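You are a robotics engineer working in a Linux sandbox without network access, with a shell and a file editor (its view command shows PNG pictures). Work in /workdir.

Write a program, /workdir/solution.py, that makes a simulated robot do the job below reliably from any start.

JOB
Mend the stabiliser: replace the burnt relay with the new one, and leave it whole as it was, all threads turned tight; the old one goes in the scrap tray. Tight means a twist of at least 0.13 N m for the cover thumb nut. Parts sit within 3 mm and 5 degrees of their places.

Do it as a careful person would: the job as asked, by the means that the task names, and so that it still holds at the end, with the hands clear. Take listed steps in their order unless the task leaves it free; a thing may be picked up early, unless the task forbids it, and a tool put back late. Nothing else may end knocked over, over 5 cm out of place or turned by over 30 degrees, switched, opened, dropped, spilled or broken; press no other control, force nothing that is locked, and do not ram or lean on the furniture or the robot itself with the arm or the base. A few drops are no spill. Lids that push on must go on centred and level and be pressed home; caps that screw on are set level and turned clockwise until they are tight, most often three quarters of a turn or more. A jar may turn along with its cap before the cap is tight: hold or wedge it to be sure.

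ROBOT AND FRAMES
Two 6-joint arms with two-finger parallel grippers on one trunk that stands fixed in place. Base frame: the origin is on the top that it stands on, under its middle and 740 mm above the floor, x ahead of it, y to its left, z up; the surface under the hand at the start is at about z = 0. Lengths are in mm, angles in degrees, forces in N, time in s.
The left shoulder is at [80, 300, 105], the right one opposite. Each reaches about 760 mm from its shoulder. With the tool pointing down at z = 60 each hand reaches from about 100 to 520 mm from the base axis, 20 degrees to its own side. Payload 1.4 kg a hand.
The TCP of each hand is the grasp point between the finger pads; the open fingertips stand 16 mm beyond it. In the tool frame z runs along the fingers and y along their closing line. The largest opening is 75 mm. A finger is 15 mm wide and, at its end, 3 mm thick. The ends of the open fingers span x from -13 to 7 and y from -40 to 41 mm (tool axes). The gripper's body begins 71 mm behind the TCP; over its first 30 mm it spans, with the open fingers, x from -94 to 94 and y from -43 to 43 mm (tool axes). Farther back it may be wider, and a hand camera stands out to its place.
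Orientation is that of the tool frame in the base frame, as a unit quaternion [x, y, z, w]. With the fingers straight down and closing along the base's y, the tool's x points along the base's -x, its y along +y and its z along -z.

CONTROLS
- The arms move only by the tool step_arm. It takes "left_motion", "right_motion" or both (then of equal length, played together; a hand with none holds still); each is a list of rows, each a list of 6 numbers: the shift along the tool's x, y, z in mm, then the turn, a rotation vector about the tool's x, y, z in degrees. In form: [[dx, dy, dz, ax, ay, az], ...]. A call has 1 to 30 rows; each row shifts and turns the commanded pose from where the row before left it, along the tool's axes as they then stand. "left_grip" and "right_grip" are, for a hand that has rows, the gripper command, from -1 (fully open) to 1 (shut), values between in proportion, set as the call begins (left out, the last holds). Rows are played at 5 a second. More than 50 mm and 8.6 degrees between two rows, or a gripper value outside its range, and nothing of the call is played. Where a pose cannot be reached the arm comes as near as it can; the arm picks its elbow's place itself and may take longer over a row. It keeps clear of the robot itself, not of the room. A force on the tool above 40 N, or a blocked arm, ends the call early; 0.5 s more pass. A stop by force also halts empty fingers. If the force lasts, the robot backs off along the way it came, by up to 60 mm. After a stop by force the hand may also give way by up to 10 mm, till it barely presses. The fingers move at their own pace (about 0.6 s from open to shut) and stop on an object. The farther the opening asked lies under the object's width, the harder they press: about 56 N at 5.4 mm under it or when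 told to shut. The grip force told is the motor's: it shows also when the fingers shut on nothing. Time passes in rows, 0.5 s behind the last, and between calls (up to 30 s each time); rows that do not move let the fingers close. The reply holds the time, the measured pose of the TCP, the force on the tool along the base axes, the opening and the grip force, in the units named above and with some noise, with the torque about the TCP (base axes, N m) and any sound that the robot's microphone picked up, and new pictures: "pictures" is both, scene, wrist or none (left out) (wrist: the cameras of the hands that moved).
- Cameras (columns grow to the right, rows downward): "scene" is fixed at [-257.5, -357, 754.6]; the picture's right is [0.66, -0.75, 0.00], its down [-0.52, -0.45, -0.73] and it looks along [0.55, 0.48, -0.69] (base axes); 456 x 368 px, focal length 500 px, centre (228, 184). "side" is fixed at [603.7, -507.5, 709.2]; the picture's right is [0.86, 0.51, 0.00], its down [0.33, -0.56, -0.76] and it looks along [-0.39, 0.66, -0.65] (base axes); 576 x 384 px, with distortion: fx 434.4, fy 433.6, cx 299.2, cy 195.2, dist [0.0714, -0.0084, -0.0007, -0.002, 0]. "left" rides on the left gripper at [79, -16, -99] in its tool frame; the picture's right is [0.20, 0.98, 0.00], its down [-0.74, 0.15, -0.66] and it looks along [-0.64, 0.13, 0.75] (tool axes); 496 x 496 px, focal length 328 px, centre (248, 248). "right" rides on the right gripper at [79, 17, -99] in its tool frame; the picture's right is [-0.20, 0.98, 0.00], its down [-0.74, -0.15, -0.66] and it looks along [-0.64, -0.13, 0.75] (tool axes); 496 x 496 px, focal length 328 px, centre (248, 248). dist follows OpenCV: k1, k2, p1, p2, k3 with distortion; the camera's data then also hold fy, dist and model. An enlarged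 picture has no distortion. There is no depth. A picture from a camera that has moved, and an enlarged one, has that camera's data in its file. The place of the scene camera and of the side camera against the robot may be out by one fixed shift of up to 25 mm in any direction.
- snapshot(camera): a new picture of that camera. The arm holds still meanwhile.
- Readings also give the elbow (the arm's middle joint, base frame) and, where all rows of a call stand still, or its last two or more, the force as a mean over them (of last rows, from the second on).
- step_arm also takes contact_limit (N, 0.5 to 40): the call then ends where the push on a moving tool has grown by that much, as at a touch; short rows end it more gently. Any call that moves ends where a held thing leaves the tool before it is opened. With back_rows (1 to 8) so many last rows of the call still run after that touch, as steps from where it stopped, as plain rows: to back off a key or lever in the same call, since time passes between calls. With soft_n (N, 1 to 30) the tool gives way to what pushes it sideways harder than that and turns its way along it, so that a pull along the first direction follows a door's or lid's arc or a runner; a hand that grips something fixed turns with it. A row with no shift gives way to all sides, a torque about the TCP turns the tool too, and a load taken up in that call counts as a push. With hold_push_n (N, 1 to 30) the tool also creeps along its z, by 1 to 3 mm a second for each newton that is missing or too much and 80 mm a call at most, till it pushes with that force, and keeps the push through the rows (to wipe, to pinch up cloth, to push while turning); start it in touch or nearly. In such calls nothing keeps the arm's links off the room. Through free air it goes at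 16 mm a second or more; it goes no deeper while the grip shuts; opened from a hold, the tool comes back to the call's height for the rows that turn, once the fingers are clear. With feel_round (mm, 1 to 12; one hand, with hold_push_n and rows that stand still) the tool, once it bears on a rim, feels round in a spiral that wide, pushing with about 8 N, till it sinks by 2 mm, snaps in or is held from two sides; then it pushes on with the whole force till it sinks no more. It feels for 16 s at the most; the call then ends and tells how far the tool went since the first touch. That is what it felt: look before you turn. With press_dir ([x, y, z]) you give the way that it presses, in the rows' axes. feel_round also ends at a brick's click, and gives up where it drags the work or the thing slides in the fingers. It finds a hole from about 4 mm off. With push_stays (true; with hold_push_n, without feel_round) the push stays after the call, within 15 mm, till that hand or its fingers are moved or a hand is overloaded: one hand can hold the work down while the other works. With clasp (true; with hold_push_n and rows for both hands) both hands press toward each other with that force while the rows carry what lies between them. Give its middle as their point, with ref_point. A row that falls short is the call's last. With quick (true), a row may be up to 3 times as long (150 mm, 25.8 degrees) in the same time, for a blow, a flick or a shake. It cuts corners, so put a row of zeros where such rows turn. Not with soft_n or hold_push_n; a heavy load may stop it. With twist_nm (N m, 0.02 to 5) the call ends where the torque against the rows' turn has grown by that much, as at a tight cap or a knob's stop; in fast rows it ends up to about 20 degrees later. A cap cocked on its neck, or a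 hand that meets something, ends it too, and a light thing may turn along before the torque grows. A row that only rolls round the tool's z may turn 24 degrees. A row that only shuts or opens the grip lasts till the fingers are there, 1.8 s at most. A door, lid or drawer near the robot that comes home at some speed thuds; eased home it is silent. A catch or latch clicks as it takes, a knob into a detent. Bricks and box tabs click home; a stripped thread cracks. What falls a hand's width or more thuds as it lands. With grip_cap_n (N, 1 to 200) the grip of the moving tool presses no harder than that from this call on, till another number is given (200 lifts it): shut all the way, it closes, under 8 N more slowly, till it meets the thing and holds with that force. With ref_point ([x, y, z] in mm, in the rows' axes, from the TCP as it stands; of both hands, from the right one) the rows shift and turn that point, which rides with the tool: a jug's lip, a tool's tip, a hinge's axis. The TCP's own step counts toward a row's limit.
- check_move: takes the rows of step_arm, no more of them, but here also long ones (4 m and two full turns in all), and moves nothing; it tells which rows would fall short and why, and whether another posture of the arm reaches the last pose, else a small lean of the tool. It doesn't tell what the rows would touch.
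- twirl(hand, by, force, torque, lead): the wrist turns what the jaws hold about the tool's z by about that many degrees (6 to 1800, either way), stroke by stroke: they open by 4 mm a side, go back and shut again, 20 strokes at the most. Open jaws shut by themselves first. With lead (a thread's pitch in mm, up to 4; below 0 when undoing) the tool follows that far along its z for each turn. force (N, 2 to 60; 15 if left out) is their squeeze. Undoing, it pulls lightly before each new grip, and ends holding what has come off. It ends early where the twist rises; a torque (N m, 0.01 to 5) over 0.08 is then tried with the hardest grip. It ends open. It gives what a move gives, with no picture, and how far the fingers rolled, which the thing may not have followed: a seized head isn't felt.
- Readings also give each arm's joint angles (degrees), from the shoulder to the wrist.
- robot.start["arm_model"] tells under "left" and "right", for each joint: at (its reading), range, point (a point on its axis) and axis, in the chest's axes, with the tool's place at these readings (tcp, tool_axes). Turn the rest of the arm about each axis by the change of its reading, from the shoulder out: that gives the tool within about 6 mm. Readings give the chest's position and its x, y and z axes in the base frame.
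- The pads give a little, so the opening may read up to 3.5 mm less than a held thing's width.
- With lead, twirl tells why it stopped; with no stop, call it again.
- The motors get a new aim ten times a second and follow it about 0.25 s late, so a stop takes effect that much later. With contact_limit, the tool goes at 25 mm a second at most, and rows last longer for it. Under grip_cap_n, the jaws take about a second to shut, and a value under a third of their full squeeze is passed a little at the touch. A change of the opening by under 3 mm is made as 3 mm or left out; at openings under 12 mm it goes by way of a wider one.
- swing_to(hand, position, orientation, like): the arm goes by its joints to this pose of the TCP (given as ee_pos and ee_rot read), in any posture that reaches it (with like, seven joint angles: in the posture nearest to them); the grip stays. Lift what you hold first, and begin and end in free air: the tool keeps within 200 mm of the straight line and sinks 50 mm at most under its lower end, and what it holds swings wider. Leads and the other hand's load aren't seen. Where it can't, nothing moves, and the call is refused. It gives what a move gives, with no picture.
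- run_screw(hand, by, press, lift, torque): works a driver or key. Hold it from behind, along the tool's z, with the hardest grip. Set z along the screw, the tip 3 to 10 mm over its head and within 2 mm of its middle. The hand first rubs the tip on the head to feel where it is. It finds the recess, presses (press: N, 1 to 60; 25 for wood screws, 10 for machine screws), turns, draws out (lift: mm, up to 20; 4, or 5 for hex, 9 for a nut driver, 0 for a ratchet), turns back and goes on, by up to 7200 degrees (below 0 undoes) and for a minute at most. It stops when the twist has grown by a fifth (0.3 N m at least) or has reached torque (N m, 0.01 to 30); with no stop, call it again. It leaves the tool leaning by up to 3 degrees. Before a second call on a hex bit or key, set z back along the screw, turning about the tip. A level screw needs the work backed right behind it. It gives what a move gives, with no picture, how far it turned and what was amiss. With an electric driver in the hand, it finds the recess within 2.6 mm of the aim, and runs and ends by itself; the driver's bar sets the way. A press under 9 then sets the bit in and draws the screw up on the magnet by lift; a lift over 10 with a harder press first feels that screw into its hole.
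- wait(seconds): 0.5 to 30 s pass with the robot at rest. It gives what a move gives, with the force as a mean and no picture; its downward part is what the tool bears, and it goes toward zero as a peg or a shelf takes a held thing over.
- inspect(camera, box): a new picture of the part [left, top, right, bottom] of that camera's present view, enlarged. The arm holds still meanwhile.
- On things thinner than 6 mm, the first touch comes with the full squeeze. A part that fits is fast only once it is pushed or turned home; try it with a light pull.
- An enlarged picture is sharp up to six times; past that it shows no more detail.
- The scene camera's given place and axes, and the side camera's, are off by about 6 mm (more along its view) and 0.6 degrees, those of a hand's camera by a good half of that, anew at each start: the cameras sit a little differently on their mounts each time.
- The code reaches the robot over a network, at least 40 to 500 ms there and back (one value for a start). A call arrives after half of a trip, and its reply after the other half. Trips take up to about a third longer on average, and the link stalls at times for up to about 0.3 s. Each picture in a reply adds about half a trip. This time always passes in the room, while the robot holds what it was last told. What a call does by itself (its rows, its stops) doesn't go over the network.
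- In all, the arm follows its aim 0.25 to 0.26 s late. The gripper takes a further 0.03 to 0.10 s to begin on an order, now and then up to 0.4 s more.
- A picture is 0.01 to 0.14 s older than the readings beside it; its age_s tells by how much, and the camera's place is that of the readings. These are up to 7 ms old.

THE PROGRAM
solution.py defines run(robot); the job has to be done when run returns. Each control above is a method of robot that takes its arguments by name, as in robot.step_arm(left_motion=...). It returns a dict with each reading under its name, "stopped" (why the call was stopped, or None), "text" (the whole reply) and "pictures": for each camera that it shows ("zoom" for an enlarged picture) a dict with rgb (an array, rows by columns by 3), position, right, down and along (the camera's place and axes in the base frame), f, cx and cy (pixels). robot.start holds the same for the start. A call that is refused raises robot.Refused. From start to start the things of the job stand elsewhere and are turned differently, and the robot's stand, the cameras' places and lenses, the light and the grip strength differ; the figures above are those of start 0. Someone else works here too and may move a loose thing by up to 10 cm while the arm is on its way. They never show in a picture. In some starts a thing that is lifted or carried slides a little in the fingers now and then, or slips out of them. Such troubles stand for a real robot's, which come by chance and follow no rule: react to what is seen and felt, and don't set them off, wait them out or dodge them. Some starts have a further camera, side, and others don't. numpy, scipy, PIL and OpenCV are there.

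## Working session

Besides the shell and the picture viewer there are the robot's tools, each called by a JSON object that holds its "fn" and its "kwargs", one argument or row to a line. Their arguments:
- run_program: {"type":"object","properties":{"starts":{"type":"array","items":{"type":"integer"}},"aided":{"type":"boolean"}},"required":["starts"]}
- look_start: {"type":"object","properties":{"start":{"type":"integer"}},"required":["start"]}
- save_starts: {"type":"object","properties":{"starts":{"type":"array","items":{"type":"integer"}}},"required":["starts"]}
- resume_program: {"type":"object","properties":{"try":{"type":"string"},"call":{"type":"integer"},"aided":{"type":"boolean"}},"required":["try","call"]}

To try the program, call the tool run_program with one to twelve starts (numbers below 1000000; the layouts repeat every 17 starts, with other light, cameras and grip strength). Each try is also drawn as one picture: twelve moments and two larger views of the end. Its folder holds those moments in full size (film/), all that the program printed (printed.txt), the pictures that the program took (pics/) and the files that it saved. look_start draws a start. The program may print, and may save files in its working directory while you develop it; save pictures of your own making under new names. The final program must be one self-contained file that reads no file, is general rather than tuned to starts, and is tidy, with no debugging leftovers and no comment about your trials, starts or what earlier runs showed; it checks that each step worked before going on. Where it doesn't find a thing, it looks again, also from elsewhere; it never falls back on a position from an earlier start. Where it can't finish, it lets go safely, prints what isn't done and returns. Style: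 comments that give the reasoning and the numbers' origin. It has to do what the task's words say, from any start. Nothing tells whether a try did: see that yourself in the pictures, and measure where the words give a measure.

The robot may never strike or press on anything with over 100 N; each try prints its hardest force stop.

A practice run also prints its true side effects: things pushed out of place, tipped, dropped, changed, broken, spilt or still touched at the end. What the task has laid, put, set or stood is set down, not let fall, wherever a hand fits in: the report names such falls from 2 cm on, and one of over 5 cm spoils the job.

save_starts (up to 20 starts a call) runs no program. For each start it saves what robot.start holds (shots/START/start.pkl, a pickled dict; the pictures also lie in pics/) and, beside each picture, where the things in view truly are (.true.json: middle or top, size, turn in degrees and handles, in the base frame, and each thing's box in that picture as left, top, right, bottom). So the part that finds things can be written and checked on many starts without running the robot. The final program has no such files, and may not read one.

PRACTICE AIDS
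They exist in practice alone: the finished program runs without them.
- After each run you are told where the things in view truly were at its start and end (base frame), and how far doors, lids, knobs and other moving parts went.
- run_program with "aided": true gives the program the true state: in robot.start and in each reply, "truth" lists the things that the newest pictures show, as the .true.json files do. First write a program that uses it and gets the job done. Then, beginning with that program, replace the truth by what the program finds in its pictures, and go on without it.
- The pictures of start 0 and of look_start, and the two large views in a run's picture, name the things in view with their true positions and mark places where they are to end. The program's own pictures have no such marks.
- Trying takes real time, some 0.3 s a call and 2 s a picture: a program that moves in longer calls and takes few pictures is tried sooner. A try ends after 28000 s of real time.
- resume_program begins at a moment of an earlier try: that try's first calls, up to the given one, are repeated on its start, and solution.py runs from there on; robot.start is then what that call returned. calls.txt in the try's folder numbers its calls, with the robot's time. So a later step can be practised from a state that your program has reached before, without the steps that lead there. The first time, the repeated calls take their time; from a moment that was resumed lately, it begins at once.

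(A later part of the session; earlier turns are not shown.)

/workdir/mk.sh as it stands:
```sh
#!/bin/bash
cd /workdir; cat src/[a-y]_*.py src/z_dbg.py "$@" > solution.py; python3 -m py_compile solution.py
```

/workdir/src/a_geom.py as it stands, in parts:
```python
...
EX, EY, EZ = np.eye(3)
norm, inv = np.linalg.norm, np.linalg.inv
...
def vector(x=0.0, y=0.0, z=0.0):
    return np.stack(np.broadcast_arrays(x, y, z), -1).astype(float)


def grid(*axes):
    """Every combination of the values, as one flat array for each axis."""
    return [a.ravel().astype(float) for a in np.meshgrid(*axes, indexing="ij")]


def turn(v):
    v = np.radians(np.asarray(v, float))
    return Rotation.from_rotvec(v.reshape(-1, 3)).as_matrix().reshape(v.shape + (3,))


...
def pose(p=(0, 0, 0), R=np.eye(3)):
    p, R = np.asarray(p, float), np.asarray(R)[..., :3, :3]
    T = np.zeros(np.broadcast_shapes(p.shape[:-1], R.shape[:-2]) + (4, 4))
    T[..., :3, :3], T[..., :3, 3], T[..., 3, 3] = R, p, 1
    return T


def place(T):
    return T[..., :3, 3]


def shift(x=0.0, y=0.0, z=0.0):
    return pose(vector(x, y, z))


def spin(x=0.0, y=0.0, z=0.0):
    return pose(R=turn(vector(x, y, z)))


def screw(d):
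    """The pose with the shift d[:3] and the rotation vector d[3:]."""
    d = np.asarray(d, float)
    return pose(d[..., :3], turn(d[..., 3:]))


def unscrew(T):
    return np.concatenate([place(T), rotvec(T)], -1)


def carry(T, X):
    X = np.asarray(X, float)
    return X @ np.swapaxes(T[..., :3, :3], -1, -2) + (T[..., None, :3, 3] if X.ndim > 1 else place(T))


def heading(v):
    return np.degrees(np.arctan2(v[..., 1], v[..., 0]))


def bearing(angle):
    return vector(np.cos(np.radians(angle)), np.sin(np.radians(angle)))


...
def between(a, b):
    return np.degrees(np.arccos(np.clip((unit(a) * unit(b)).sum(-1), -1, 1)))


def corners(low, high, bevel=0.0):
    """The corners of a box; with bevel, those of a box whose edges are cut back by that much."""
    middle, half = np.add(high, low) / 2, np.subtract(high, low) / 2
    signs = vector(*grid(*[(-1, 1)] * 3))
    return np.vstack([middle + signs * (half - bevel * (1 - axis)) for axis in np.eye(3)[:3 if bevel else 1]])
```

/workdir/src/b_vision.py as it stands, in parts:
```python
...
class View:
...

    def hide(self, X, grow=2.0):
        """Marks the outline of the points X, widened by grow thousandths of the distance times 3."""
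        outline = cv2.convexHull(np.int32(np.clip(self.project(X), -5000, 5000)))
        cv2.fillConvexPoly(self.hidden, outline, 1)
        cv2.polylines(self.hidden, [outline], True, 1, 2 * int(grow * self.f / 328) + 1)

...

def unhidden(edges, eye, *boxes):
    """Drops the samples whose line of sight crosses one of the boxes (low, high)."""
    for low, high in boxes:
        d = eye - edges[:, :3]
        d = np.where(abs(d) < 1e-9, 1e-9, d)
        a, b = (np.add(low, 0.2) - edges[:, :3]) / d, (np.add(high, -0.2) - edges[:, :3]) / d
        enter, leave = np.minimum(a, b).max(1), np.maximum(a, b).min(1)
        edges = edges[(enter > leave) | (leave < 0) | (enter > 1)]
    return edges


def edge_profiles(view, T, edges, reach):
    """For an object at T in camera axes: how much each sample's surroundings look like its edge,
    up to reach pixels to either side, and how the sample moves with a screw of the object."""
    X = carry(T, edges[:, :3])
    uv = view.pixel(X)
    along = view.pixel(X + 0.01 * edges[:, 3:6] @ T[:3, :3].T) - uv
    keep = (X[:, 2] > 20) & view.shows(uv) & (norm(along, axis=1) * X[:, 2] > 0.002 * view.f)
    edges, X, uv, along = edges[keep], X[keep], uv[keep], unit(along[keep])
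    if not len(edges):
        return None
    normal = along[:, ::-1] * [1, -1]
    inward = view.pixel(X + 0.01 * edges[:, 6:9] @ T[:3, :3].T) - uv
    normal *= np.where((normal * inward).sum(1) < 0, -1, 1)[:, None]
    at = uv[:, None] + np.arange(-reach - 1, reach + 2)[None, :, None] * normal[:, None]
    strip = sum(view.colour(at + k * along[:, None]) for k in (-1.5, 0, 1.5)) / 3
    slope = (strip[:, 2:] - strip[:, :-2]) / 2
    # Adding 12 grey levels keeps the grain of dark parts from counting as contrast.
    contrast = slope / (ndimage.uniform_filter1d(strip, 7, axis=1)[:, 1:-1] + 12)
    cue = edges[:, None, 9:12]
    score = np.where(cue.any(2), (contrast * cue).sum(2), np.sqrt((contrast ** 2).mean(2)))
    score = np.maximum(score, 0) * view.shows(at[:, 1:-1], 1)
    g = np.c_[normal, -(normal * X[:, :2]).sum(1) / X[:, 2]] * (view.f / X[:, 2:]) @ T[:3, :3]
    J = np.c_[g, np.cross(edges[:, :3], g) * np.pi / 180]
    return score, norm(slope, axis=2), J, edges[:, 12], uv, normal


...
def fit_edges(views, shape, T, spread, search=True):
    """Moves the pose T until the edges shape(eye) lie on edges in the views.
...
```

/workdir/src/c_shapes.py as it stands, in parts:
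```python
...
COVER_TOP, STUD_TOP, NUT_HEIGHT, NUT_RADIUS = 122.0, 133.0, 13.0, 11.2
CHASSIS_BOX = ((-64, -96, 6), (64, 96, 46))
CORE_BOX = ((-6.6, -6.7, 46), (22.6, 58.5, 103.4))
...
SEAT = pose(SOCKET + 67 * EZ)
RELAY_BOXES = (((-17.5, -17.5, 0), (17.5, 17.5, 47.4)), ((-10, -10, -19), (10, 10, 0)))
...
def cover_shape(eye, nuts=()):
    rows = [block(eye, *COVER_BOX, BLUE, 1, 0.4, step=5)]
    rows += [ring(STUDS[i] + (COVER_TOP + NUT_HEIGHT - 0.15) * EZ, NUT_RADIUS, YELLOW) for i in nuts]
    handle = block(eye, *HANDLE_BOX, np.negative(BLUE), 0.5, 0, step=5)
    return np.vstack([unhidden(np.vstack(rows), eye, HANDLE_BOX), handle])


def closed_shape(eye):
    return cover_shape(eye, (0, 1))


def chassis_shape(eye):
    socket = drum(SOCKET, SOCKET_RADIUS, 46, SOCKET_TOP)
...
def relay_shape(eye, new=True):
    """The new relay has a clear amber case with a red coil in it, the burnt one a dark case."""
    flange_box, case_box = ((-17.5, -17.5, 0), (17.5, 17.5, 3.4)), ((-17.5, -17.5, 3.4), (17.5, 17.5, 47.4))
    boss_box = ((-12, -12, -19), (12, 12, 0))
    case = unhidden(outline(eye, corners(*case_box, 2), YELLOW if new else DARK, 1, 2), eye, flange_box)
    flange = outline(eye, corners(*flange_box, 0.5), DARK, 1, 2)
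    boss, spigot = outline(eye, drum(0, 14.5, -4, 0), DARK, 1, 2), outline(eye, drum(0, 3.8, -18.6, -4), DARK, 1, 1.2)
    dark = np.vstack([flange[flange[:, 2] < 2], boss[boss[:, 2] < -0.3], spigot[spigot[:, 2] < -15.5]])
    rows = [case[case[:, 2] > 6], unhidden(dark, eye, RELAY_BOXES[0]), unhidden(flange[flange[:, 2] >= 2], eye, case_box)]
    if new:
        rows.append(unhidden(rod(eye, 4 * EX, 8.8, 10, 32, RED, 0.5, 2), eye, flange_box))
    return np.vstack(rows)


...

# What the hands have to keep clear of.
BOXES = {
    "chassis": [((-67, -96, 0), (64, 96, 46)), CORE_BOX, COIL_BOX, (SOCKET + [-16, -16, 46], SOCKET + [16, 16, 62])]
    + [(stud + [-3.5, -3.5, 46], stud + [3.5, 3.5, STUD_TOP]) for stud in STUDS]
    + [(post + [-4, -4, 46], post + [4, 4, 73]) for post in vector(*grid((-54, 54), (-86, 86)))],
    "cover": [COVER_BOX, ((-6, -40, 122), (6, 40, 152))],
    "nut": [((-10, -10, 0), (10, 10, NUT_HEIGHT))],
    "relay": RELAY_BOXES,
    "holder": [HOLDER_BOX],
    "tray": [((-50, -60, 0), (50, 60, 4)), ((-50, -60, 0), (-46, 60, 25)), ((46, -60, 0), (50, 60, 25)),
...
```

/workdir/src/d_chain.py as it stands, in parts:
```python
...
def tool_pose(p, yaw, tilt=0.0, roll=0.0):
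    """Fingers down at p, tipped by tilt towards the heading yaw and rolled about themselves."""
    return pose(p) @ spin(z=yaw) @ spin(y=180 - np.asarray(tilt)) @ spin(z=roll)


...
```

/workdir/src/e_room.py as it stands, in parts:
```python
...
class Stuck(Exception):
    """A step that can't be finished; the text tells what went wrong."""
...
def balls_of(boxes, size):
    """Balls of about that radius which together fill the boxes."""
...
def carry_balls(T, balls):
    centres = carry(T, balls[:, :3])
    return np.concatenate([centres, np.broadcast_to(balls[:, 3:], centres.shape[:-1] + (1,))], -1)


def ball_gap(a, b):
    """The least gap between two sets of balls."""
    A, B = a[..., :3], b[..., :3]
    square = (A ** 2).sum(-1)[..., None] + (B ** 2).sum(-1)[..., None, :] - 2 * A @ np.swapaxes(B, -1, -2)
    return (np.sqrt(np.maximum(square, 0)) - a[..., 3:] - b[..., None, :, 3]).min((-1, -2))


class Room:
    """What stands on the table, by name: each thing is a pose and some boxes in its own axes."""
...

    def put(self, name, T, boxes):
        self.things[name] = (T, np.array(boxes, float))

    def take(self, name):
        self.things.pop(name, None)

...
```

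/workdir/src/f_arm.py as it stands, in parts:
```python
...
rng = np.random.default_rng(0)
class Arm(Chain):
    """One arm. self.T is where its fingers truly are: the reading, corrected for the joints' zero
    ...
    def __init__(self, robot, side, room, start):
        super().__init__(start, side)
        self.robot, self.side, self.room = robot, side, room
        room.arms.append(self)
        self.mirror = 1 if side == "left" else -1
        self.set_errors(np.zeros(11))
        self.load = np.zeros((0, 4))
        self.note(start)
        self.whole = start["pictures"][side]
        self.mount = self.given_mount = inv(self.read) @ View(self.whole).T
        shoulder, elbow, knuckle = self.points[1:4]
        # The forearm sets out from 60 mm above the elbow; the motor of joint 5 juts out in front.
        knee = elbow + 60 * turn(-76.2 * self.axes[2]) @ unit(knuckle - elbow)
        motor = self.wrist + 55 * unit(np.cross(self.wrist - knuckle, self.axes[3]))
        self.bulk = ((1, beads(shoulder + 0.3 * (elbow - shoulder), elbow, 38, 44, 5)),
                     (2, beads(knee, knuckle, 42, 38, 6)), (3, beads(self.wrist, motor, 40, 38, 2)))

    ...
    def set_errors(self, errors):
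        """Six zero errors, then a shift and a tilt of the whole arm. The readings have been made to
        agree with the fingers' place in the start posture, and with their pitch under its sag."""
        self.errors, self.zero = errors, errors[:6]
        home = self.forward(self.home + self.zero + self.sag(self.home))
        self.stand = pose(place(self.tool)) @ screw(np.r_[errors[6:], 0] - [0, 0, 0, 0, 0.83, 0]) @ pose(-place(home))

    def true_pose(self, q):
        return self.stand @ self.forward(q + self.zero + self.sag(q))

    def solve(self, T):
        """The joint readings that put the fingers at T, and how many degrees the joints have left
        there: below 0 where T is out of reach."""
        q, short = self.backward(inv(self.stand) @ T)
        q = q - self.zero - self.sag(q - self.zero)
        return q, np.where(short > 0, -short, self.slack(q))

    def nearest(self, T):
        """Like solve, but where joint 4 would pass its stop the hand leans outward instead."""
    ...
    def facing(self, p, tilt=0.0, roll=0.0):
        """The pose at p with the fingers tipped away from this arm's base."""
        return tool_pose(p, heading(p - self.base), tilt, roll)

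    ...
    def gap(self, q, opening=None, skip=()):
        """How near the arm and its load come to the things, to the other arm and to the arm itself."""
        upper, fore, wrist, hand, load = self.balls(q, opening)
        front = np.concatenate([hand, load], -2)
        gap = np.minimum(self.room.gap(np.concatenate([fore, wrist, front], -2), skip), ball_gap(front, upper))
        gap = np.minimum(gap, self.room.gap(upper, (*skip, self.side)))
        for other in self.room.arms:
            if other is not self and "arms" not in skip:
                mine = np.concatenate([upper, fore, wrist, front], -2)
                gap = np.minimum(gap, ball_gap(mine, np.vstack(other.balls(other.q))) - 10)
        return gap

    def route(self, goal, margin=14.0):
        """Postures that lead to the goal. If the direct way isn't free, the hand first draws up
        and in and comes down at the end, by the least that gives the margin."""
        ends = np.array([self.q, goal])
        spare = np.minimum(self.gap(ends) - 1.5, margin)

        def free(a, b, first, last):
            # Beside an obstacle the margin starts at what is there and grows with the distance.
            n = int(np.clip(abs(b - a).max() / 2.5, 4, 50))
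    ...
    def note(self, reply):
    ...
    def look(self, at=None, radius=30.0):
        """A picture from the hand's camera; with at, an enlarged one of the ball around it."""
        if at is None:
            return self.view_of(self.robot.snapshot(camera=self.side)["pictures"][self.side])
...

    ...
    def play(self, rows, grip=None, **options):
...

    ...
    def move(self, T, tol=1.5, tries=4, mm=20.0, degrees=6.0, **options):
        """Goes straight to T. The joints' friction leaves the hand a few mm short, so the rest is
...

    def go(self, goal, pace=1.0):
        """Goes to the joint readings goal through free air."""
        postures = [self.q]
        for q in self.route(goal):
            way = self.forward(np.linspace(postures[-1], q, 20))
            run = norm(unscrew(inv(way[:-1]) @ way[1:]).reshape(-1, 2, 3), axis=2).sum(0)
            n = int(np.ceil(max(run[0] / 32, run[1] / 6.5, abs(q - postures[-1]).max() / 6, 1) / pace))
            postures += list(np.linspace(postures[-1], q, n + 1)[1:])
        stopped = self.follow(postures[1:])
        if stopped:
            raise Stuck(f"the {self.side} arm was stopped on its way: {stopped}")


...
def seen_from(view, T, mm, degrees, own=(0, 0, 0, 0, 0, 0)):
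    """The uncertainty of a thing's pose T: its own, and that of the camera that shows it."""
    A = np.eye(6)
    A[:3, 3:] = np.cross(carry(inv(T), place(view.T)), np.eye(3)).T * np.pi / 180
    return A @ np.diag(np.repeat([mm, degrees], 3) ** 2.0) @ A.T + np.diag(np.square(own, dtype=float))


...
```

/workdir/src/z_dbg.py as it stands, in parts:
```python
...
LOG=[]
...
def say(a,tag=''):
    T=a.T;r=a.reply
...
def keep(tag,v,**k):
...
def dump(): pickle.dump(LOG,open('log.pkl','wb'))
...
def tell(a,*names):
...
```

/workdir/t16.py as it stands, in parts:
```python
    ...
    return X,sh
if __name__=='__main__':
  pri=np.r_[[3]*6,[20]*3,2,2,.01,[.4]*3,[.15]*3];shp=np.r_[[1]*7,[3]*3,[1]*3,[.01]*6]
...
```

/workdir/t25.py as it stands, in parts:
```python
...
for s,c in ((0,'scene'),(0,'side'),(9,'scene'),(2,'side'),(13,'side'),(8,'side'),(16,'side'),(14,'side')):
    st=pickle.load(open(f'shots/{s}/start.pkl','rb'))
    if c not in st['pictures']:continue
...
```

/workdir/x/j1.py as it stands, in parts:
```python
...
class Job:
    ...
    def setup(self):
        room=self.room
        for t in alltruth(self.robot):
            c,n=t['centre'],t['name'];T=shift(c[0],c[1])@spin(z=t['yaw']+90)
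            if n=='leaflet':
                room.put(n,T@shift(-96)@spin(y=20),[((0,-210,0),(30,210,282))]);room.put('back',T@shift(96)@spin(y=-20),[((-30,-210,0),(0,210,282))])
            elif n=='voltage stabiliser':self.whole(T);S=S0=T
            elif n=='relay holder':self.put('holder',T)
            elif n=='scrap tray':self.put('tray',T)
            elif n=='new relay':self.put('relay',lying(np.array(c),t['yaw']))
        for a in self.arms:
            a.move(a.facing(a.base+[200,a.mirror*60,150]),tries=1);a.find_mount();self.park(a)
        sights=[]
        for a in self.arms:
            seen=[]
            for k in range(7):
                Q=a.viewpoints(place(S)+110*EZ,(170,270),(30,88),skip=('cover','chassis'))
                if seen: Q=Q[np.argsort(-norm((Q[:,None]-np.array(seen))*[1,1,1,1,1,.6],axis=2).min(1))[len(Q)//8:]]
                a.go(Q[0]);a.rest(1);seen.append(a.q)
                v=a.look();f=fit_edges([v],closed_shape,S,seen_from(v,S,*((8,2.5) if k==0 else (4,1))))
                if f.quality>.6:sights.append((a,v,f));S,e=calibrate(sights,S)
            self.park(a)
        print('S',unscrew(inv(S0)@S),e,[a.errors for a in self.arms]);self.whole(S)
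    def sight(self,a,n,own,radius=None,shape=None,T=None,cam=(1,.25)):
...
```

View /workdir/v/a.png

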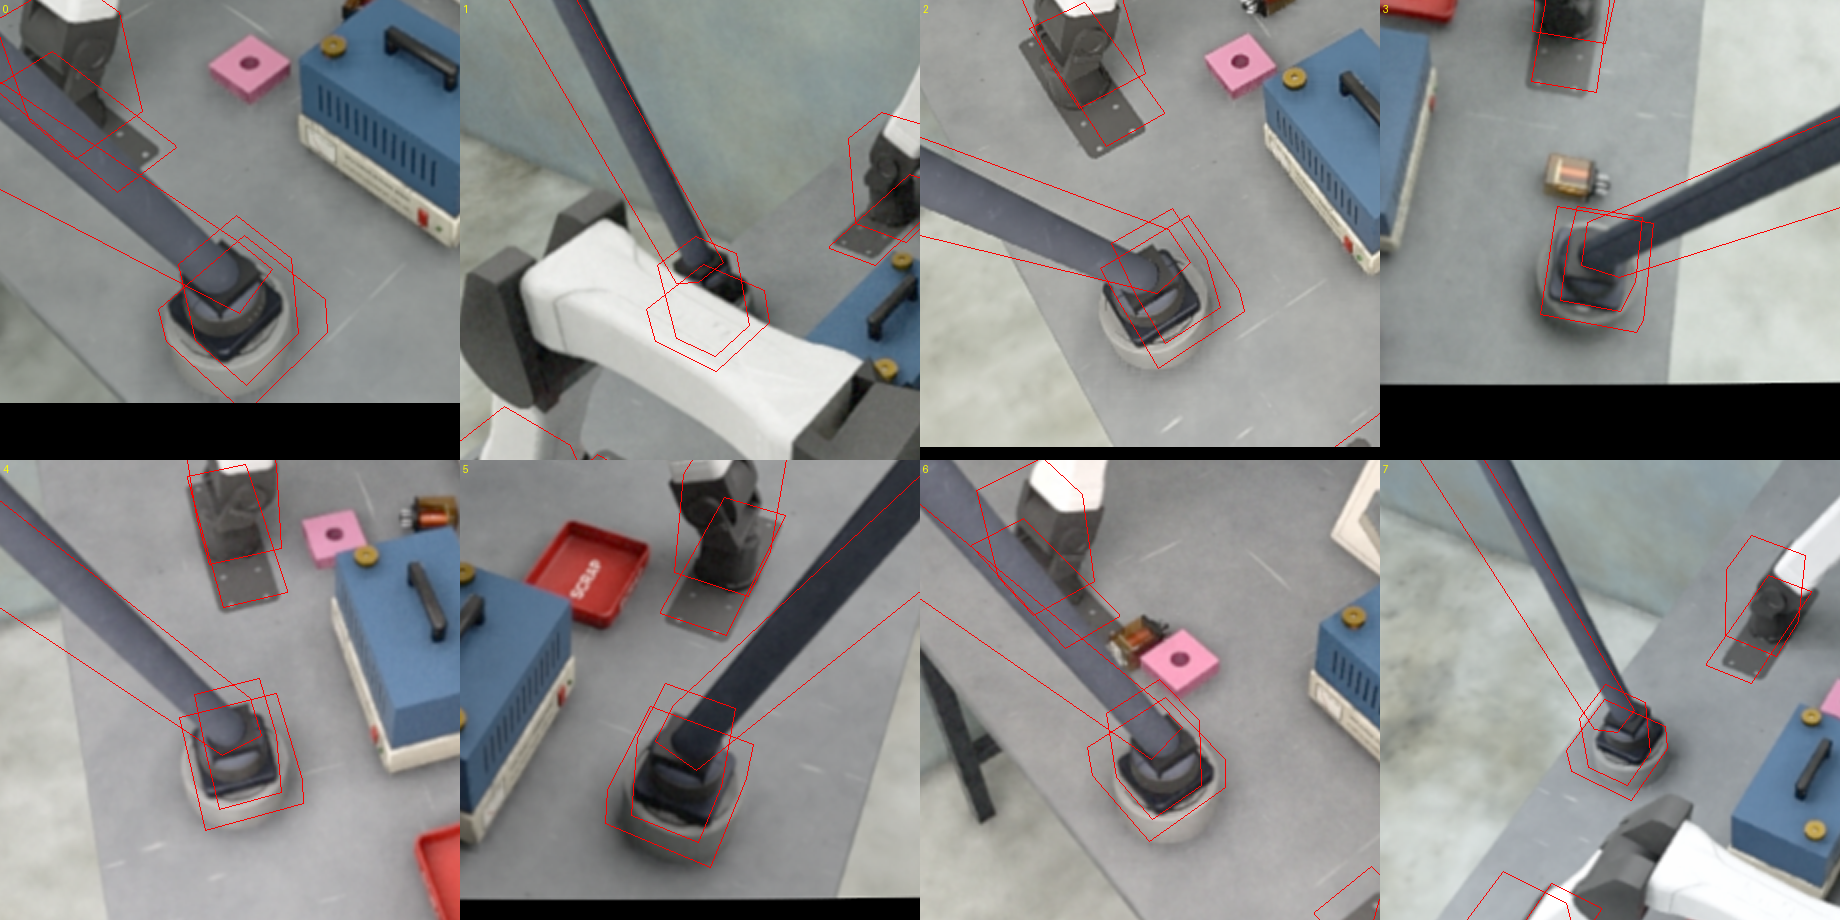

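```bash
cd /workdir && python3 - <<'E'
s=open('src/f_arm.py').read()
s=s.replace("""        self.load = np.zeros((0, 4))
        self.note(start)""","""        self.held, self.grasp, self.load = None, None, np.zeros((0, 4))
        self.aim = None
        self.note(start)""")
s=s.replace("""        \"\"\"How near the arm and its load come to the things, to the other arm and to the arm itself.\"\"\"
        upper, fore, wrist, hand, load = self.balls(q, opening)
        front = np.concatenate([hand, load], -2)
        gap = np.minimum(self.room.gap(np.concatenate([fore, wrist, front], -2), skip), ball_gap(front, upper))
        gap = np.minimum(gap, self.room.gap(upper, (*skip, self.side)))
""","""        \"\"\"How near the arm and its load come to the things, to the other arm and to the arm itself.
        The links' shapes are known only roughly, so they count as 12 mm nearer.\"\"\"
        upper, fore, wrist, hand, load = self.balls(q, opening)
        front = np.concatenate([hand, load], -2)
        links = np.minimum(self.room.gap(np.concatenate([fore, wrist], -2), skip),
                           self.room.gap(upper, (*skip, self.side)))
        gap = np.minimum(np.minimum(self.room.gap(front, skip), ball_gap(front, upper)), links - 12)
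""")
s=s.replace("""    def route(self, goal, margin=14.0):""","""    def cost(self, T, opening, skip=()):
        \"\"\"What speaks against working at the poses T and coming down to them from 40 mm above:
        infinite where that can't be done, else the larger the nearer to end stops and things.\"\"\"
        q, slack = self.solve(T)
        cost, ok = np.full(slack.shape, np.inf), slack > 6
        if ok.any():
            gap = self.gap(q[ok], opening, (*skip, "arms"))
            cost[ok] = np.where(gap > 1.0, 6 / slack[ok] + 2 / np.maximum(gap, 1.0), np.inf)
        ok = np.isfinite(cost)
        if ok.any():
            above = shift(z=40) @ T[ok]
            q = self.nearest(above)
            fine = norm(place(self.true_pose(q)) - place(above), axis=-1) < 3
            cost[ok] += np.where(fine & (self.gap(q, opening, (*skip, "arms")) > 1.0), 0, np.inf)
        return cost

    def route(self, goal, margin=14.0):""")
s=s.replace("""    def go(self, goal, pace=1.0):""","""    def lean(self, way, twist=(0, 0, 0)):
        \"\"\"Puts the commanded pose further on (base axes) while the hand is held up by something.
        The hand then bears on it like a spring of about 0.5 N/mm and 0.07 N m a degree.\"\"\"
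        self.aim = self.read if self.aim is None else self.aim
        row = (np.array([way, twist], float) @ self.aim[:3, :3]).ravel() / 2
        self.aim = self.aim @ screw(row) @ screw(row)
        stopped = self.play([row, row, np.zeros(6), np.zeros(6)])
        if stopped:
            self.aim = None
        return stopped

    def relax(self):
        \"\"\"Takes the commanded pose back to where the hand is.\"\"\"
        if self.aim is not None:
            rest = unscrew(inv(self.aim) @ self.read)
            n = 1 + int(max(norm(rest[:3]) / 12, norm(rest[3:]) / 3))
            way = self.aim @ screw(np.linspace(0, 1, n + 1)[:, None] * rest)
            self.aim = None
            self.play(unscrew(inv(way[:-1]) @ way[1:]))

    def go(self, goal, pace=1.0):""")
s=s.replace("""    \"\"\"The uncertainty of a thing's pose T: its own, and that of the camera that shows it.\"\"\"
    A = np.eye(6)
    A[:3, 3:] = np.cross(carry(inv(T), place(view.T)), np.eye(3)).T * np.pi / 180
    return A @ np.diag(np.repeat([mm, degrees], 3) ** 2.0) @ A.T + np.diag(np.square(own, dtype=float))""","""    \"\"\"The uncertainty of a thing's pose T: that of the camera that shows it, and its own, which is
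    given along and about the base's axes.\"\"\"
    A, B = np.eye(6), np.kron(np.eye(2), T[:3, :3].T)
    A[:3, 3:] = np.cross(carry(inv(T), place(view.T)), np.eye(3)).T * np.pi / 180
    return A @ np.diag(np.repeat([mm, degrees], 3) ** 2.0) @ A.T + B @ np.diag(np.square(own, dtype=float)) @ B.T""")
open('src/f_arm.py','w').write(s)
s=open('src/c_shapes.py').read()
s=s.replace("""    "nut": [((-10, -10, 0), (10, 10, NUT_HEIGHT))],
    "relay": RELAY_BOXES,
""","""    "first nut": NUT_BOXES,
    "second nut": NUT_BOXES,
    "new relay": RELAY_BOXES,
    "burnt relay": RELAY_BOXES,
""")
s=s.replace("""# What the hands have to keep clear of.
""","""NUTS = ("first nut", "second nut")
SHAPES = {"chassis": chassis_shape, "cover": cover_shape, "first nut": nut_shape, "second nut": nut_shape,
          "new relay": relay_shape, "burnt relay": burnt_shape, "holder": holder_shape, "tray": tray_shape}
# What the hands have to keep clear of.
""")
s=s.replace("""CHASSIS_BOX =""","""NUT_BOXES = (((-10, -10, 0), (10, 10, NUT_HEIGHT)),)
CHASSIS_BOX =""",1)
s=s.replace("""def closed_shape(eye):
    return cover_shape(eye, (0, 1))


""","")
open('src/c_shapes.py','w').write(s)
s=open('src/e_room.py').read()
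s=s.replace("""    def put(self, name, T, boxes):
        self.things[name] = (T, np.array(boxes, float))
""","""    def __getitem__(self, name):
        return self.things[name][0]

    def __contains__(self, name):
        return name in self.things

    def put(self, name, T, boxes=None):
        self.things[name] = (T, np.array(BOXES[name] if boxes is None else boxes, float))
""")
s+='''
    def unhidden(self, shape, T, skip=()):
        """The shape of a thing at T without the edges that other things hide."""
        def visible(eye):
            edges = shape(eye)
            for name, (other, boxes) in self.things.items():
                if name not in skip and len(edges):
                    local = inv(other) @ T
                    edges = edges[~blocked(carry(local, edges[:, :3]), carry(local, eye), boxes)]
            return edges
        return visible
'''
open('src/e_room.py','w').write(s)
s=open('src/b_vision.py').read()
a=s.index('def unhidden(');b=s.index('def edge_profiles')
s=s[:a]+'''def blocked(points, eye, boxes):
    """Which of the points have one of the boxes (low, high) in their line of sight."""
    d = eye - points[:, None]
    d = np.where(abs(d) < 1e-9, 1e-9, d)
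    low, high = np.array(boxes, float).transpose(1, 0, 2)
    a, b = (low + 0.2 - points[:, None]) / d, (high - 0.2 - points[:, None]) / d
    enter, leave = np.minimum(a, b).max(2), np.maximum(a, b).min(2)
    return ((enter < leave) & (leave > 0) & (enter < 1)).any(1)


def unhidden(edges, eye, *boxes):
    return edges[~blocked(edges[:, :3], eye, boxes)]


'''+s[b:]
s=s.replace("""        \"\"\"Marks the outline of the points X, widened by grow thousandths of the distance times 3.\"\"\"""","""        \"\"\"Marks what lies within the outline of the points X, or within a third of a degree of it.\"\"\"""")
s=s.replace("def hide(self, X, grow=2.0):","def hide(self, X):").replace("2 * int(grow * self.f / 328) + 1)","2 * int(self.f / 164) + 1)")
open('src/b_vision.py','w').write(s)
E
cat > src/g_hands.py <<'E'

# ---------------------------------------------------------------- handling

class Lost(Stuck):
    """A thing isn't where it was thought to be."""

    def __init__(self, name, why):
        super().__init__(f"the {name} {why}")
        self.name = name


def lying(x, y, yaw, face=0.0):
    """A relay on the table with its top towards the heading yaw. With face 0, its key points to
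    the left of that."""
    return shift(x, y, 17.5) @ spin(z=np.asarray(yaw) - 90) @ spin(x=-90) @ spin(z=face) @ shift(z=-14)


def middle(name, T):
    return carry(T, np.mean(BOXES[name][0], 0))


# Grasps are poses of the tool in the thing's own axes. A relay is taken by either pair of faces,
# from its top or at any slant. The TCP stays 5 mm short of its axis, which keeps the fingertips
# off the table when it lies.
RELAY_GRASPS = tool_pose(28 * EZ, *grid(range(0, 360, 90), range(-90, 91, 10))) @ shift(z=-5)
# For each thing: the jaws' reading when they hold it, their opening beside it, and their squeeze.
GRIPS = {"cover": (13.8, 38, 200), "first nut": (20.4, 34, 40), "second nut": (20.4, 34, 40),
         "new relay": (34.3, 50, 200), "burnt relay": (34.3, 50, 200)}


class Hands:
    """Both arms in their room: looking at things, picking them up and setting them down."""

    def __init__(self, robot):
        self.robot, self.room = robot, Room()
        self.arms = [Arm(robot, side, self.room, robot.start) for side in ("left", "right")]
        for arm in self.arms:
            self.room.put(arm.side, pose(arm.base), [((-38, -38, 0), (45, 38, 135)), ((-36, -100, 0), (36, 100, 3))])
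        # The robot's mast stands on the origin and leans back.
        self.room.put("foot", np.eye(4), [((-47, -47, 0), (47, 47, 50)), ((-34, -34, 0), (34, 34, 120))])
        self.room.put("mast", shift(z=90) @ spin(y=-23), [((-24, -24, 0), (24, 24, 600))])

    def other(self, arm):
        return self.arms[arm is self.arms[0]]

    def park(self, arm):
        goal = arm.solve(arm.facing(arm.base + [180, arm.mirror * 60, 230], 22))[0]
        if abs(goal - arm.q).max() > 5:
            arm.go(goal)

    def shape(self, name, T):
        return self.room.unhidden(SHAPES[name], T, (name, "chassis") if name == "cover" else (name,))

    def see(self, arm, name, T, own, camera=(1.0, 0.25)):
        """Fits the thing, expected at T, in an enlarged picture from this hand."""
        size = norm(np.subtract(*BOXES[name][0])) / 2
        view = arm.look(middle(name, T), 1.3 * size + 3 * max(own[:3]))
        return fit_edges([view], self.shape(name, T), T, seen_from(view, T, *camera, own))

    def confirm(self, arm, name, mm=2.5, degrees=2.0):
        """Corrects the place of a thing that rests on a level top."""
        fit = self.see(arm, name, self.room[name], [mm, mm, 0.3, 0.3, 0.3, degrees])
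        if fit.quality < 0.5:
            raise Lost(name, "doesn't show in its place")
        self.room.put(name, fit.T)
        return fit.T

    def hold(self, arm, name, T):
        arm.held, arm.grasp = name, inv(T) @ arm.T
        arm.load = carry_balls(inv(arm.grasp), balls_of(BOXES[name], 25 if name == "cover" else 8))
        self.room.take(name)

    def shut(self, arm, name):
        width, _, squeeze = GRIPS[name]
        arm.rest(3, grip=0, grip_cap_n=squeeze)
        return abs(arm.opening - width) < 3

    def let_go(self, arm):
        name = arm.held
        self.room.put(name, arm.T @ inv(arm.grasp))
        arm.held, arm.load = None, np.zeros((0, 4))
        arm.rest(3, grip=GRIPS[name][1])

    def check_hold(self, arm):
        """Finds how the thing sits in the fingers now. The pads fix its middle and its faces, but
        it can slide and turn between them."""
        name = arm.held
        view = arm.look(middle(name, arm.T @ inv(arm.grasp)), 1.5 * norm(np.subtract(*BOXES[name][0])) / 2)
        T = view.tool @ inv(arm.grasp)
        A = np.kron(np.eye(2), arm.grasp[:3, :3])
        A[:3, 3:] = np.cross(place(arm.grasp), A[:3, :3].T).T * np.pi / 180
        fit = fit_edges([view], SHAPES[name], T, A @ np.diag(np.square([2, 0.6, 2, 0.7, 3, 0.7])) @ A.T)
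        if fit.quality > 0.45:
            self.hold(arm, name, arm.T @ inv(view.tool) @ fit.T)
        return fit

    def pick(self, arm, name, grasp):
        """Comes down on the thing, looks at it from there and shuts the jaws on it."""
        self.park(self.other(arm))
        arm.rest(1, grip=GRIPS[name][1])
        arm.go(arm.nearest(shift(z=40) @ self.room[name] @ grasp))
        arm.rest(1)
        T = self.confirm(arm, name)
        arm.move(shift(z=30) @ T @ grasp, tries=1)
        if arm.move(T @ grasp, tol=1.0, contact_limit=10):
            raise Lost(name, "was in the fingers' way")
        T = self.confirm(arm, name, 1.0, 1.0)
        if not self.shut(arm, name):
            raise Lost(name, f"isn't between the jaws, which read {arm.opening:.0f} mm")
        self.hold(arm, name, T)

    def lift(self, arm, by=40.0):
        arm.move(shift(z=by) @ arm.T, tol=3, tries=2, mm=10)

    def set_down(self, arm, goal):
        """Lowers what the hand holds to the pose goal until it touches, and lets go."""
        name = arm.held
        arm.go(arm.nearest(shift(z=40) @ goal @ arm.grasp), 0.7)
        self.check_hold(arm)
        arm.move(shift(z=10) @ goal @ arm.grasp)
        arm.move(shift(z=-8) @ goal @ arm.grasp, tries=1, mm=2, contact_limit=6 if name == "cover" else 4)
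        self.let_go(arm)
        self.room.put(name, goal)
        self.lift(arm)

    def spots(self, name, step, clear=25.0):
        """Places on the table, as x and y, that have room for the thing however it is turned."""
        x, y = grid(np.arange(80, 450, step), np.arange(-560, 561, step))
        radius = norm(np.abs(BOXES[name]).max((0, 1))[:3 if "relay" in name else 2]) * (0.7 if "relay" in name else 1)
        balls = np.c_[x, y, np.full(len(x), 10), np.full(len(x), radius)][:, None]
        free = self.room.gap(balls, (name, "table")) > clear
        return x[free], y[free]

    def plan_relay(self, start, seat):
        """The cheapest chain of (arm, grasp, goal) that takes the new relay from start to seat.
        On the way it can be laid down anywhere, turned as needed, or stood in the holder."""
        x, y = self.spots("new relay", 70)
        k, yaw = grid(range(len(x)), range(0, 360, 20))
        k = k.astype(int)
        turned = shift(x[k], y[k]) @ spin(z=yaw) @ shift(-place(start)[0], -place(start)[1]) @ start
        lies = abs(start[2, 2]) < 0.3
        stands = self.room["holder"] @ shift(z=24) @ spin(z=np.arange(0, 360, 15))
        places = np.concatenate([start[None], seat[None], stands, turned[:len(turned) * lies]])
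        cost = np.full((len(places), 2, len(RELAY_GRASPS)), np.inf)
        tools = places[:, None] @ RELAY_GRASPS
        usable = (abs(tools[..., 2, 1]) < 0.3) & (tools[..., 2, 2] < -0.3)
        for i, arm in enumerate(self.arms):
            cost[:, i][usable] = arm.cost(tools[usable], 50, ("new relay",))
        cost[1] += (between(RELAY_GRASPS[:, :3, 2], -EZ) / 50) ** 2
        cost[2:2 + len(stands)] += self.holder_cost
        cost = cost.reshape(len(places), -1) + 1
        # Dijkstra's way would do as well; three rounds are enough for three transfers.
        total, came = np.r_[0, np.full(len(places) - 1, np.inf)], {}
        for _ in range(3):
            taken = total[:, None] + cost
            through = taken.min(0) + cost
            for p in np.flatnonzero(through.min(1) < total):
                g = through[p].argmin()
                came[p] = (taken[:, g].argmin(), g)
            total = np.minimum(total, through.min(1))
        if not np.isfinite(total[1]):
            raise Stuck("no hand can bring the new relay to the socket")
        chain, p = [], 1
        while p:
            before, g = came[p]
            chain.insert(0, (self.arms[g // len(RELAY_GRASPS)], RELAY_GRASPS[g % len(RELAY_GRASPS)], places[p]))
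            p = before
        return chain, total[1]
E
cat > t26.py <<'E'
exec(open('dev.py').read())
import json,time
class Fake:pass
def world(s):
    r=Fake();r.start=pickle.load(open(f'shots/{s}/start.pkl','rb'));j=Hands(r);room=j.room
    for f in glob.glob(f'shots/{s}/pics/*.true.json'):
      for t in json.load(open(f))['things']:
        if 'centre' not in t:continue
        c,n=t['centre'],t['name'];T=shift(c[0],c[1])@spin(z=t['yaw']+90)
        if n=='leaflet':
            room.put(n,T@shift(-96)@spin(y=20),[((0,-210,0),(30,210,282))]);room.put('back',T@shift(96)@spin(y=-20),[((-30,-210,0),(0,210,282))])
        elif n=='voltage stabiliser':room.put('chassis',T)
        elif n=='relay holder':room.put('holder',T)
        elif n=='scrap tray':room.put('tray',T)
        elif n=='new relay':room.put('new relay',lying(c[0],c[1],t['yaw']))
    return j
if __name__=='__main__':
  for s in range(17):
    j=world(s);t0=time.time()
    if 'new relay' not in j.room or 'holder' not in j.room:print(s,'missing');continue
    for hc in(100,0):
        j.holder_cost=hc
        try:ch,tot=j.plan_relay(j.room['new relay'],j.room['chassis']@SEAT)
        except Stuck as e:print(s,e);continue
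        print(s,hc,round(tot,1),round(time.time()-t0,1),[(a.side[0],int(round(between(g[:3,2],-EZ))),int(round(between((P@g)[:3,2],-EZ))),np.int32(place(P)).tolist()) for a,g,P in ch])
E
python3 t26.py
```

```text
0 100 10.3 0.6 [('l', 90, 0, [360, 209, 17]), ('r', 50, 40, [430, -489, 17]), ('r', 60, 60, [241, -36, 67])]
0 0 8.5 1.2 [('l', 90, 0, [430, 489, 17]), ('l', 50, 50, [223, 210, 24]), ('l', 20, 20, [241, -36, 67])]
1 100 7.7 0.5 [('r', 80, 10, [430, -350, 17]), ('r', 60, 60, [191, 14, 67])]
1 0 7.7 1.1 [('r', 80, 10, [430, -350, 17]), ('r', 60, 60, [191, 14, 67])]
2 100 5.0 0.6 [('r', 60, 60, [241, -136, 67])]
2 0 5.0 1.1 [('r', 60, 60, [241, -136, 67])]
3 100 7.8 0.6 [('l', 40, 50, [360, -280, 17]), ('r', 60, 60, [241, -36, 67])]
3 0 5.7 1.2 [('l', 50, 50, [223, 210, 24]), ('l', 20, 20, [241, -36, 67])]
4 100 9.4 0.5 [('l', 50, 40, [360, -280, 17]), ('r', 70, 70, [241, -36, 67])]
4 0 6.1 1.1 [('l', 60, 60, [223, 210, 24]), ('l', 20, 20, [241, -36, 67])]
5 100 7.8 0.6 [('l', 50, 40, [430, -210, 17]), ('r', 60, 60, [241, -36, 67])]
5 0 5.8 1.2 [('l', 50, 50, [223, 210, 24]), ('l', 20, 20, [241, -36, 67])]
6 100 8.2 0.6 [('r', 70, 20, [220, 210, 17]), ('r', 50, 50, [241, -136, 67])]
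6 0 8.2 1.2 [('r', 70, 20, [220, 210, 17]), ('r', 50, 50, [241, -136, 67])]
7 100 7.1 0.6 [('l', 90, 0, [360, 210, 17]), ('r', 50, 50, [241, -136, 67])]
7 0 7.1 1.2 [('l', 90, 0, [360, 210, 17]), ('r', 50, 50, [241, -136, 67])]
8 100 7.7 0.6 [('r', 60, 30, [360, -560, 17]), ('r', 60, 60, [191, -36, 67])]
8 0 7.5 1.3 [('r', 40, 40, [173, 210, 24]), ('l', 10, 10, [191, -36, 67])]
9 100 8.3 0.7 [('l', 90, 0, [360, 209, 17]), ('r', 50, 50, [241, -36, 67])]
9 0 8.3 1.3 [('l', 90, 0, [360, 209, 17]), ('r', 50, 50, [241, -36, 67])]
10 100 7.7 0.6 [('l', 60, 30, [360, -209, 17]), ('r', 60, 60, [191, 14, 67])]
10 0 6.3 1.1 [('l', 50, 50, [173, 260, 24]), ('l', 10, 10, [191, 14, 67])]
11 100 5.3 0.6 [('r', 60, 60, [241, -136, 67])]
11 0 5.3 1.3 [('r', 60, 60, [241, -136, 67])]
12 100 8.1 0.6 [('r', 60, 30, [430, -490, 17]), ('r', 60, 60, [241, -36, 67])]
12 0 8.1 1.2 [('r', 60, 30, [430, -490, 17]), ('r', 60, 60, [241, -36, 67])]
13 no hand can bring the new relay to the socket
13 no hand can bring the new relay to the socket
14 100 8.3 0.5 [('l', 50, 40, [360, -280, 17]), ('r', 70, 70, [241, -36, 67])]
14 0 5.8 1.1 [('l', 50, 50, [223, 210, 24]), ('l', 20, 20, [241, -36, 67])]
15 100 10.4 0.5 [('l', 90, 0, [360, 280, 17]), ('r', 40, 50, [430, -560, 17]), ('r', 60, 60, [241, -36, 67])]
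15 0 8.6 1.1 [('l', 70, 20, [430, 490, 17]), ('l', 50, 50, [223, 210, 24]), ('l', 20, 20, [241, -36, 67])]
16 no hand can bring the new relay to the socket
16 no hand can bring the new relay to the socket
```

```bash
cd /workdir && cat > src/k_relay.py <<'E'

class RelayWork(Hands):
    holder_cost = 100

    def tray_poses(self, grasp):
        """Poses of the burnt relay in which its lowest corner touches the tray's floor, and how
        far its middle would sink from each when let go."""
        x, y, yaw, slant = grid((-12, 0, 12), (-18, 0, 18), range(0, 360, 15), range(-90, 91, 15))
        T = self.room["tray"] @ shift(x, y) @ spin(z=yaw) @ pose(R=turn(slant[:, None] * grasp[:3, 1])) @ shift(z=-14)
        low = carry(T, np.vstack([corners(*box) for box in RELAY_BOXES]))[..., 2].min(-1)
        T = shift(z=4 - low) @ T
        T = T[self.room.gap(carry_balls(T, balls_of(RELAY_BOXES, 8) * [1, 1, 1, 0.8]) + [0, 0, 5, 0], ("burnt relay",)) > 3]
        return T, carry(T, 14 * EZ)[:, 2] - 21.5

    def scrap_pose(self, arm, grasp):
        T, fall = self.tray_poses(grasp)
        cost = arm.cost(T @ grasp, 50, ("burnt relay",)) + fall / 8
        return T[cost.argmin()], cost.min()

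    def hold_down_pose(self, arm, others):
        """Where the shut fingers can press on the transformer, as near to the socket as the
        balls of the other arm allow."""
        x, y, yaw, tilt, roll = rng.uniform([2, 0, -35, 15, -100], [14, 50, 35, 60, 100], (4000, 5)).T
        tip = carry(self.room["chassis"], vector(x, y, CORE_BOX[1][2] + 7))
        T = tool_pose(tip, heading(tip - arm.base) + yaw, tilt, roll) @ shift(z=-16)
        cost = arm.cost(T, 0) + y / 20 + (tilt / 50) ** 2
        order = np.argsort(cost)[:np.isfinite(cost).sum()]
        for part in np.array_split(order, 10):
            free = ball_gap(np.concatenate(arm.balls(arm.solve(T[part])[0], 0)[:4], -2), others) > 22
            if free.any():
                return T[part[free][0]], cost[part[free][0]]
        return None, np.inf

    def plan_pull(self):
        seat, plans = self.room["burnt relay"], []
        for arm in self.arms:
            slant = between(RELAY_GRASPS[:, :3, 2], -EZ)
            cost = arm.cost(seat @ RELAY_GRASPS, 50, ("burnt relay",)) + (slant / 35) ** 2
            cost += np.where(arm.solve(shift(z=70) @ seat @ RELAY_GRASPS)[1] > 0, 0, np.inf)
            for g in np.argsort(cost)[:5]:
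                if np.isfinite(cost[g]):
                    grasp = RELAY_GRASPS[g]
                    swept = np.concatenate(arm.balls(arm.solve(shift(z=[0, 35, 70]) @ seat @ grasp)[0], 50)[:4], -2)
                    press, more = self.hold_down_pose(self.other(arm), swept.reshape(-1, 4))
                    plans.append((cost[g] + more + min(self.scrap_pose(arm, grasp)[1], 5), arm, grasp, press))
        cost, *plan = min(plans, key=lambda plan: plan[0], default=(np.inf,))
        if not np.isfinite(cost):
            raise Stuck("no hand reaches the burnt relay")
        return plan

    def press(self, arm, force, rows=12):
        """Leans down until the reading shows that force."""
        for _ in range(rows):
            if arm.force[2] > force - 1:
                break
            if arm.lean(-EZ * np.clip(1.8 * (force - arm.force[2]), 3, 12)):
                raise Stuck("pressing was stopped")

    def pull_burnt(self):
        """The socket holds the relay harder than the stabiliser weighs, so one hand holds that down."""
        arm, grasp, press = self.plan_pull()
        helper = self.other(arm)
        self.pick(arm, "burnt relay", grasp)
        helper.rest(1, grip=0)
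        helper.go(helper.nearest(shift(z=20) @ press))
        helper.move(press)
        self.press(helper, 15)
        start = arm.T
        for n in range(30):
            pull = -arm.force[2]
            self.press(helper, np.clip(pull + 3, 15, 32))
            # A twist on the plug jams its pins, so the hand turns the way the twist pushes it; at
            # the most that the arm may pull, it rocks the plug instead.
            rock = 3 * bearing(90 * n + 45) * (pull > 32)
            arm.lean(EZ * np.clip(1.5 * (35 - pull), 0, 9 if pull < 12 else 5), np.clip(6 * arm.torque, -2, 2) + rock)
            say(arm,'pull');print('    ',helper.force)
            if arm.T[2, 3] > start[2, 3] + 14 and arm.force[2] > -10:
                break
        else:
            raise Stuck("the burnt relay doesn't come out")
        arm.relax()
        helper.relax()
        self.lift(helper, 30)
        arm.move(shift(z=50) @ start, tries=1)
        self.park(helper)
        self.set_down(arm, self.scrap_pose(arm, arm.grasp)[0])
        self.park(arm)
E
cat > x/j2.py <<'E'
def restore(robot,path,cls):
    st=pickle.load(open(path,'rb'));real=robot.start
    class P:
        start=st['start']
        def __getattr__(s,k):return getattr(robot,k)
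    j=cls(P());ren={'relay':'new relay','burnt':'burnt relay','nut0':'first nut','nut1':'second nut'}
    for n,(T,B) in st['things'].items():
        n=ren.get(n,n)
        if n not in j.room:j.room.put(n,T,None if n in BOXES else B)
    for a,d in zip(j.arms,st['arms']):a.__dict__.update(d);a.set_errors(a.errors);a.note(real)
    j.__dict__.update(st.get('more',{}));return j
def save_state(job,tag):
    st=dict(start=job.robot.start,things=job.room.things,arms=[{k:v for k,v in a.__dict__.items() if k in('errors','mount','load','held','grasp')} for a in job.arms],more={k:v for k,v in job.__dict__.items() if k not in('robot','room','arms','fixed')})
    pickle.dump(st,open(f'state_{tag}.pkl','wb'));print('STATE',tag,'t',job.robot.wait(seconds=.5)['t'])
_fit=fit_edges
def fit_edges(views,shape,T,spread,search=True):
    f=_fit(views,shape,T,spread,search);import sys
    fr=sys._getframe(1);tag=fr.f_code.co_name+':'+str(fr.f_locals.get('name',''))
    for v in views:keep(tag,v,fit=f.T,guess=T,spread=spread,quality=f.quality)
    print(f'  [{len(LOG)-1}]',tag,round(f.quality,2),f.count,unscrew(inv(T)@f.T));return f
E
cat > x/e12.py <<'E'
def run(robot):
  try:
    j=restore(robot,'/workdir/runs/014_start9/state_open.pkl',RelayWork);S=j.room['chassis'];j.room.put('burnt relay',S@SEAT)
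    j.pull_burnt();tell(j.arms[1],'relay','stabiliser');save_state(j,'scrap')
    while 1:
        ch,tot=j.plan_relay(j.room['new relay'],S@SEAT);a,g,P=ch[0];print([(a.side[0],int(round(between(g[:3,2],-EZ))),int(round(between((P@g)[:3,2],-EZ))),np.int32(place(P)).tolist()) for a,g,P in ch])
        j.pick(a,'new relay',g);j.lift(a)
        if len(ch)==1:break
        j.set_down(a,P);tell(a,'new relay')
    a.go(a.nearest(shift(z=32)@P@a.grasp),.7);j.check_hold(a);say(a);tell(a,'new relay');print(unscrew(inv(P)@a.T@inv(a.grasp)))
    save_state(j,'over')
  finally: dump()
E
./mk.sh x/j2.py x/e12.py
```

```text
(no output)
```

{"fn": "resume_program", "kwargs": {
  "try": "014_start9",
  "call": 225,
  "aided": true
}}

```text
start 9: the program crashed; ended at 623 s after 84 calls; force stops 0; side effects: none; picture: runs/020_start9/film.png
truly, at the start (base frame, mm): stabiliser cover middle [253.0, 10.0, 99.0], turned -90.0 degrees; new relay middle [303.0, 280.0, 18.0], turned 1.0 degrees; cover thumb nut middle [289.0, -62.0, 129.0], turned -90.0 degrees; cover thumb nut middle [217.0, 82.0, 129.0], turned -90.0 degrees; scrap top [238.0, -220.0, 4.0], turned -90.0 degrees; scrap tray middle [238.0, -220.0, 13.0], turned -90.0 degrees; relay holder middle [223.0, 210.0, 10.0], turned -90.0 degrees; voltage stabiliser middle [253.0, 10.0, 67.0], turned -90.0 degrees; leaflet middle [601.0, -28.0, 133.0], turned -97.0 degrees
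truly, at the end (base frame, mm): stabiliser cover middle [250.0, -514.0, 53.0], turned 132.0 degrees; new relay middle [368.0, 197.0, 18.0], turned -58.0 degrees; cover thumb nut middle [328.0, -300.0, 7.0], turned -52.0 degrees; cover thumb nut middle [201.0, 400.0, 7.0], turned -21.0 degrees; burnt relay middle [260.0, -205.0, 22.0], turned -54.0 degrees; scrap top [243.0, -218.0, 4.0], turned -89.0 degrees; relay holder middle [223.0, 210.0, 10.0], turned -90.0 degrees; voltage stabiliser middle [253.0, 10.0, 67.0], turned -90.0 degrees; leaflet middle [601.0, -28.0, 133.0], turned -97.0 degrees; scrap tray middle [243.0, -218.0, 13.0], turned -89.0 degrees
  [0] see:burnt relay 0.72 91 [-1.1  1.  -0.7 -0.1  0.3  0.5]
  [1] see:burnt relay 0.61 59 [ 1.5 -1.  -0.1 -0.  -0.2 -0.6]
pull r 528.1 [241.2 -35.6  99.6] F [-2.5 -2.6 -5.4] Tq [0.17, -0.01, -0.02] op 34.3 56.9  
     [-1.1  6.  14.8]
pull r 529.5 [241.6 -35.8 100.1] F [ -0.7  -1.  -10.4] Tq [0.2, -0.13, -0.03] op 34.3 56.9  
     [-1.1  6.  14.8]
pull r 530.9 [241.7 -35.6 100.6] F [ -0.9  -1.1 -14.6] Tq [0.25, -0.11, -0.01] op 34.3 57.0  
     [-1.1  6.  14.8]
pull r 536.6 [242.3 -35.7 101.1] F [  3.    4.7 -11.6] Tq [0.13, -0.09, -0.07] op 34.3 56.2  
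     [-2.   7.9 17. ]
pull r 538.0 [242.3 -35.8 101.6] F [  3.    5.  -16.7] Tq [0.23, -0.14, -0.01] op 34.3 56.8  
     [-2.   7.9 17. ]
pull r 543.6 [242.4 -36.1 101.9] F [  5.1   7.7 -16.1] Tq [0.2, -0.15, 0.02] op 34.3 56.7  
     [-2.6 10.2 19.7]
pull r 545.0 [242.  -36.6 103.9] F [  5.    8.3 -17.2] Tq [0.21, -0.18, 0.0] op 34.3 57.0  
     [-2.6 10.2 19.7]
pull r 546.5 [241.3 -37.3 106.1] F [  4.7   8.1 -18.5] Tq [0.27, -0.19, 0.03] op 34.3 57.1  
     [-2.6 10.2 19.7]
pull r 550.7 [239.7 -36.4 150.1] F [0.8 2.6 1.5] Tq [-0.07, 0.01, -0.03] op 34.3 56.7  
     [-4.  10.9 21. ]
  [2] check_hold:burnt relay 0.6 43 [-0.4 -1.4  0.6  2.  -0.4  0.1]
   truth [('stabiliser cover', [250.0, -514.0, 53.0], 132.0, 0), ('new relay', [303.0, 280.0, 18.0], 1.0, 90), ('burnt relay', [260.0, -205.0, 22.0], -54.0, 90), ('relay holder', [223.0, 210.0, 10.0], -90.0, 0), ('voltage stabiliser', [253.0, 10.0, 67.0], -90.0, 0)]
STATE scrap t 586.4
[('l', 90, 0, [360, 209, 17]), ('r', 50, 50, [241, -35, 66])]
  [3] see:new relay 0.76 149 [-0.5  0.5  1.   0.  -0.7  0.3]
  [4] see:new relay 0.7 122 [-0.7 -0.9 -0.3  0.2  0.5 -0.3]
  [5] check_hold:new relay 0.61 82 [-0.3 -0.2 -0.1 -0.  -0.2  0. ]
   truth [('new relay', [368.0, 197.0, 18.0], -58.0, 90)]
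[('r', 50, 50, [241, -35, 66])]
  [6] see:new relay 0.78 109 [-0.3  1.  -2.1 -0.1 -0.6  0.2]
Traceback (most recent call last):
  File "solution.py", line 1258, in run
    j.pick(a,'new relay',g);j.lift(a)
    ~~~~~~^^^^^^^^^^^^^^^^^
  File "solution.py", line 1058, in pick
    raise Lost(name, "was in the fingers' way")
<run_path>.Lost: the new relay was in the fingers' way
```

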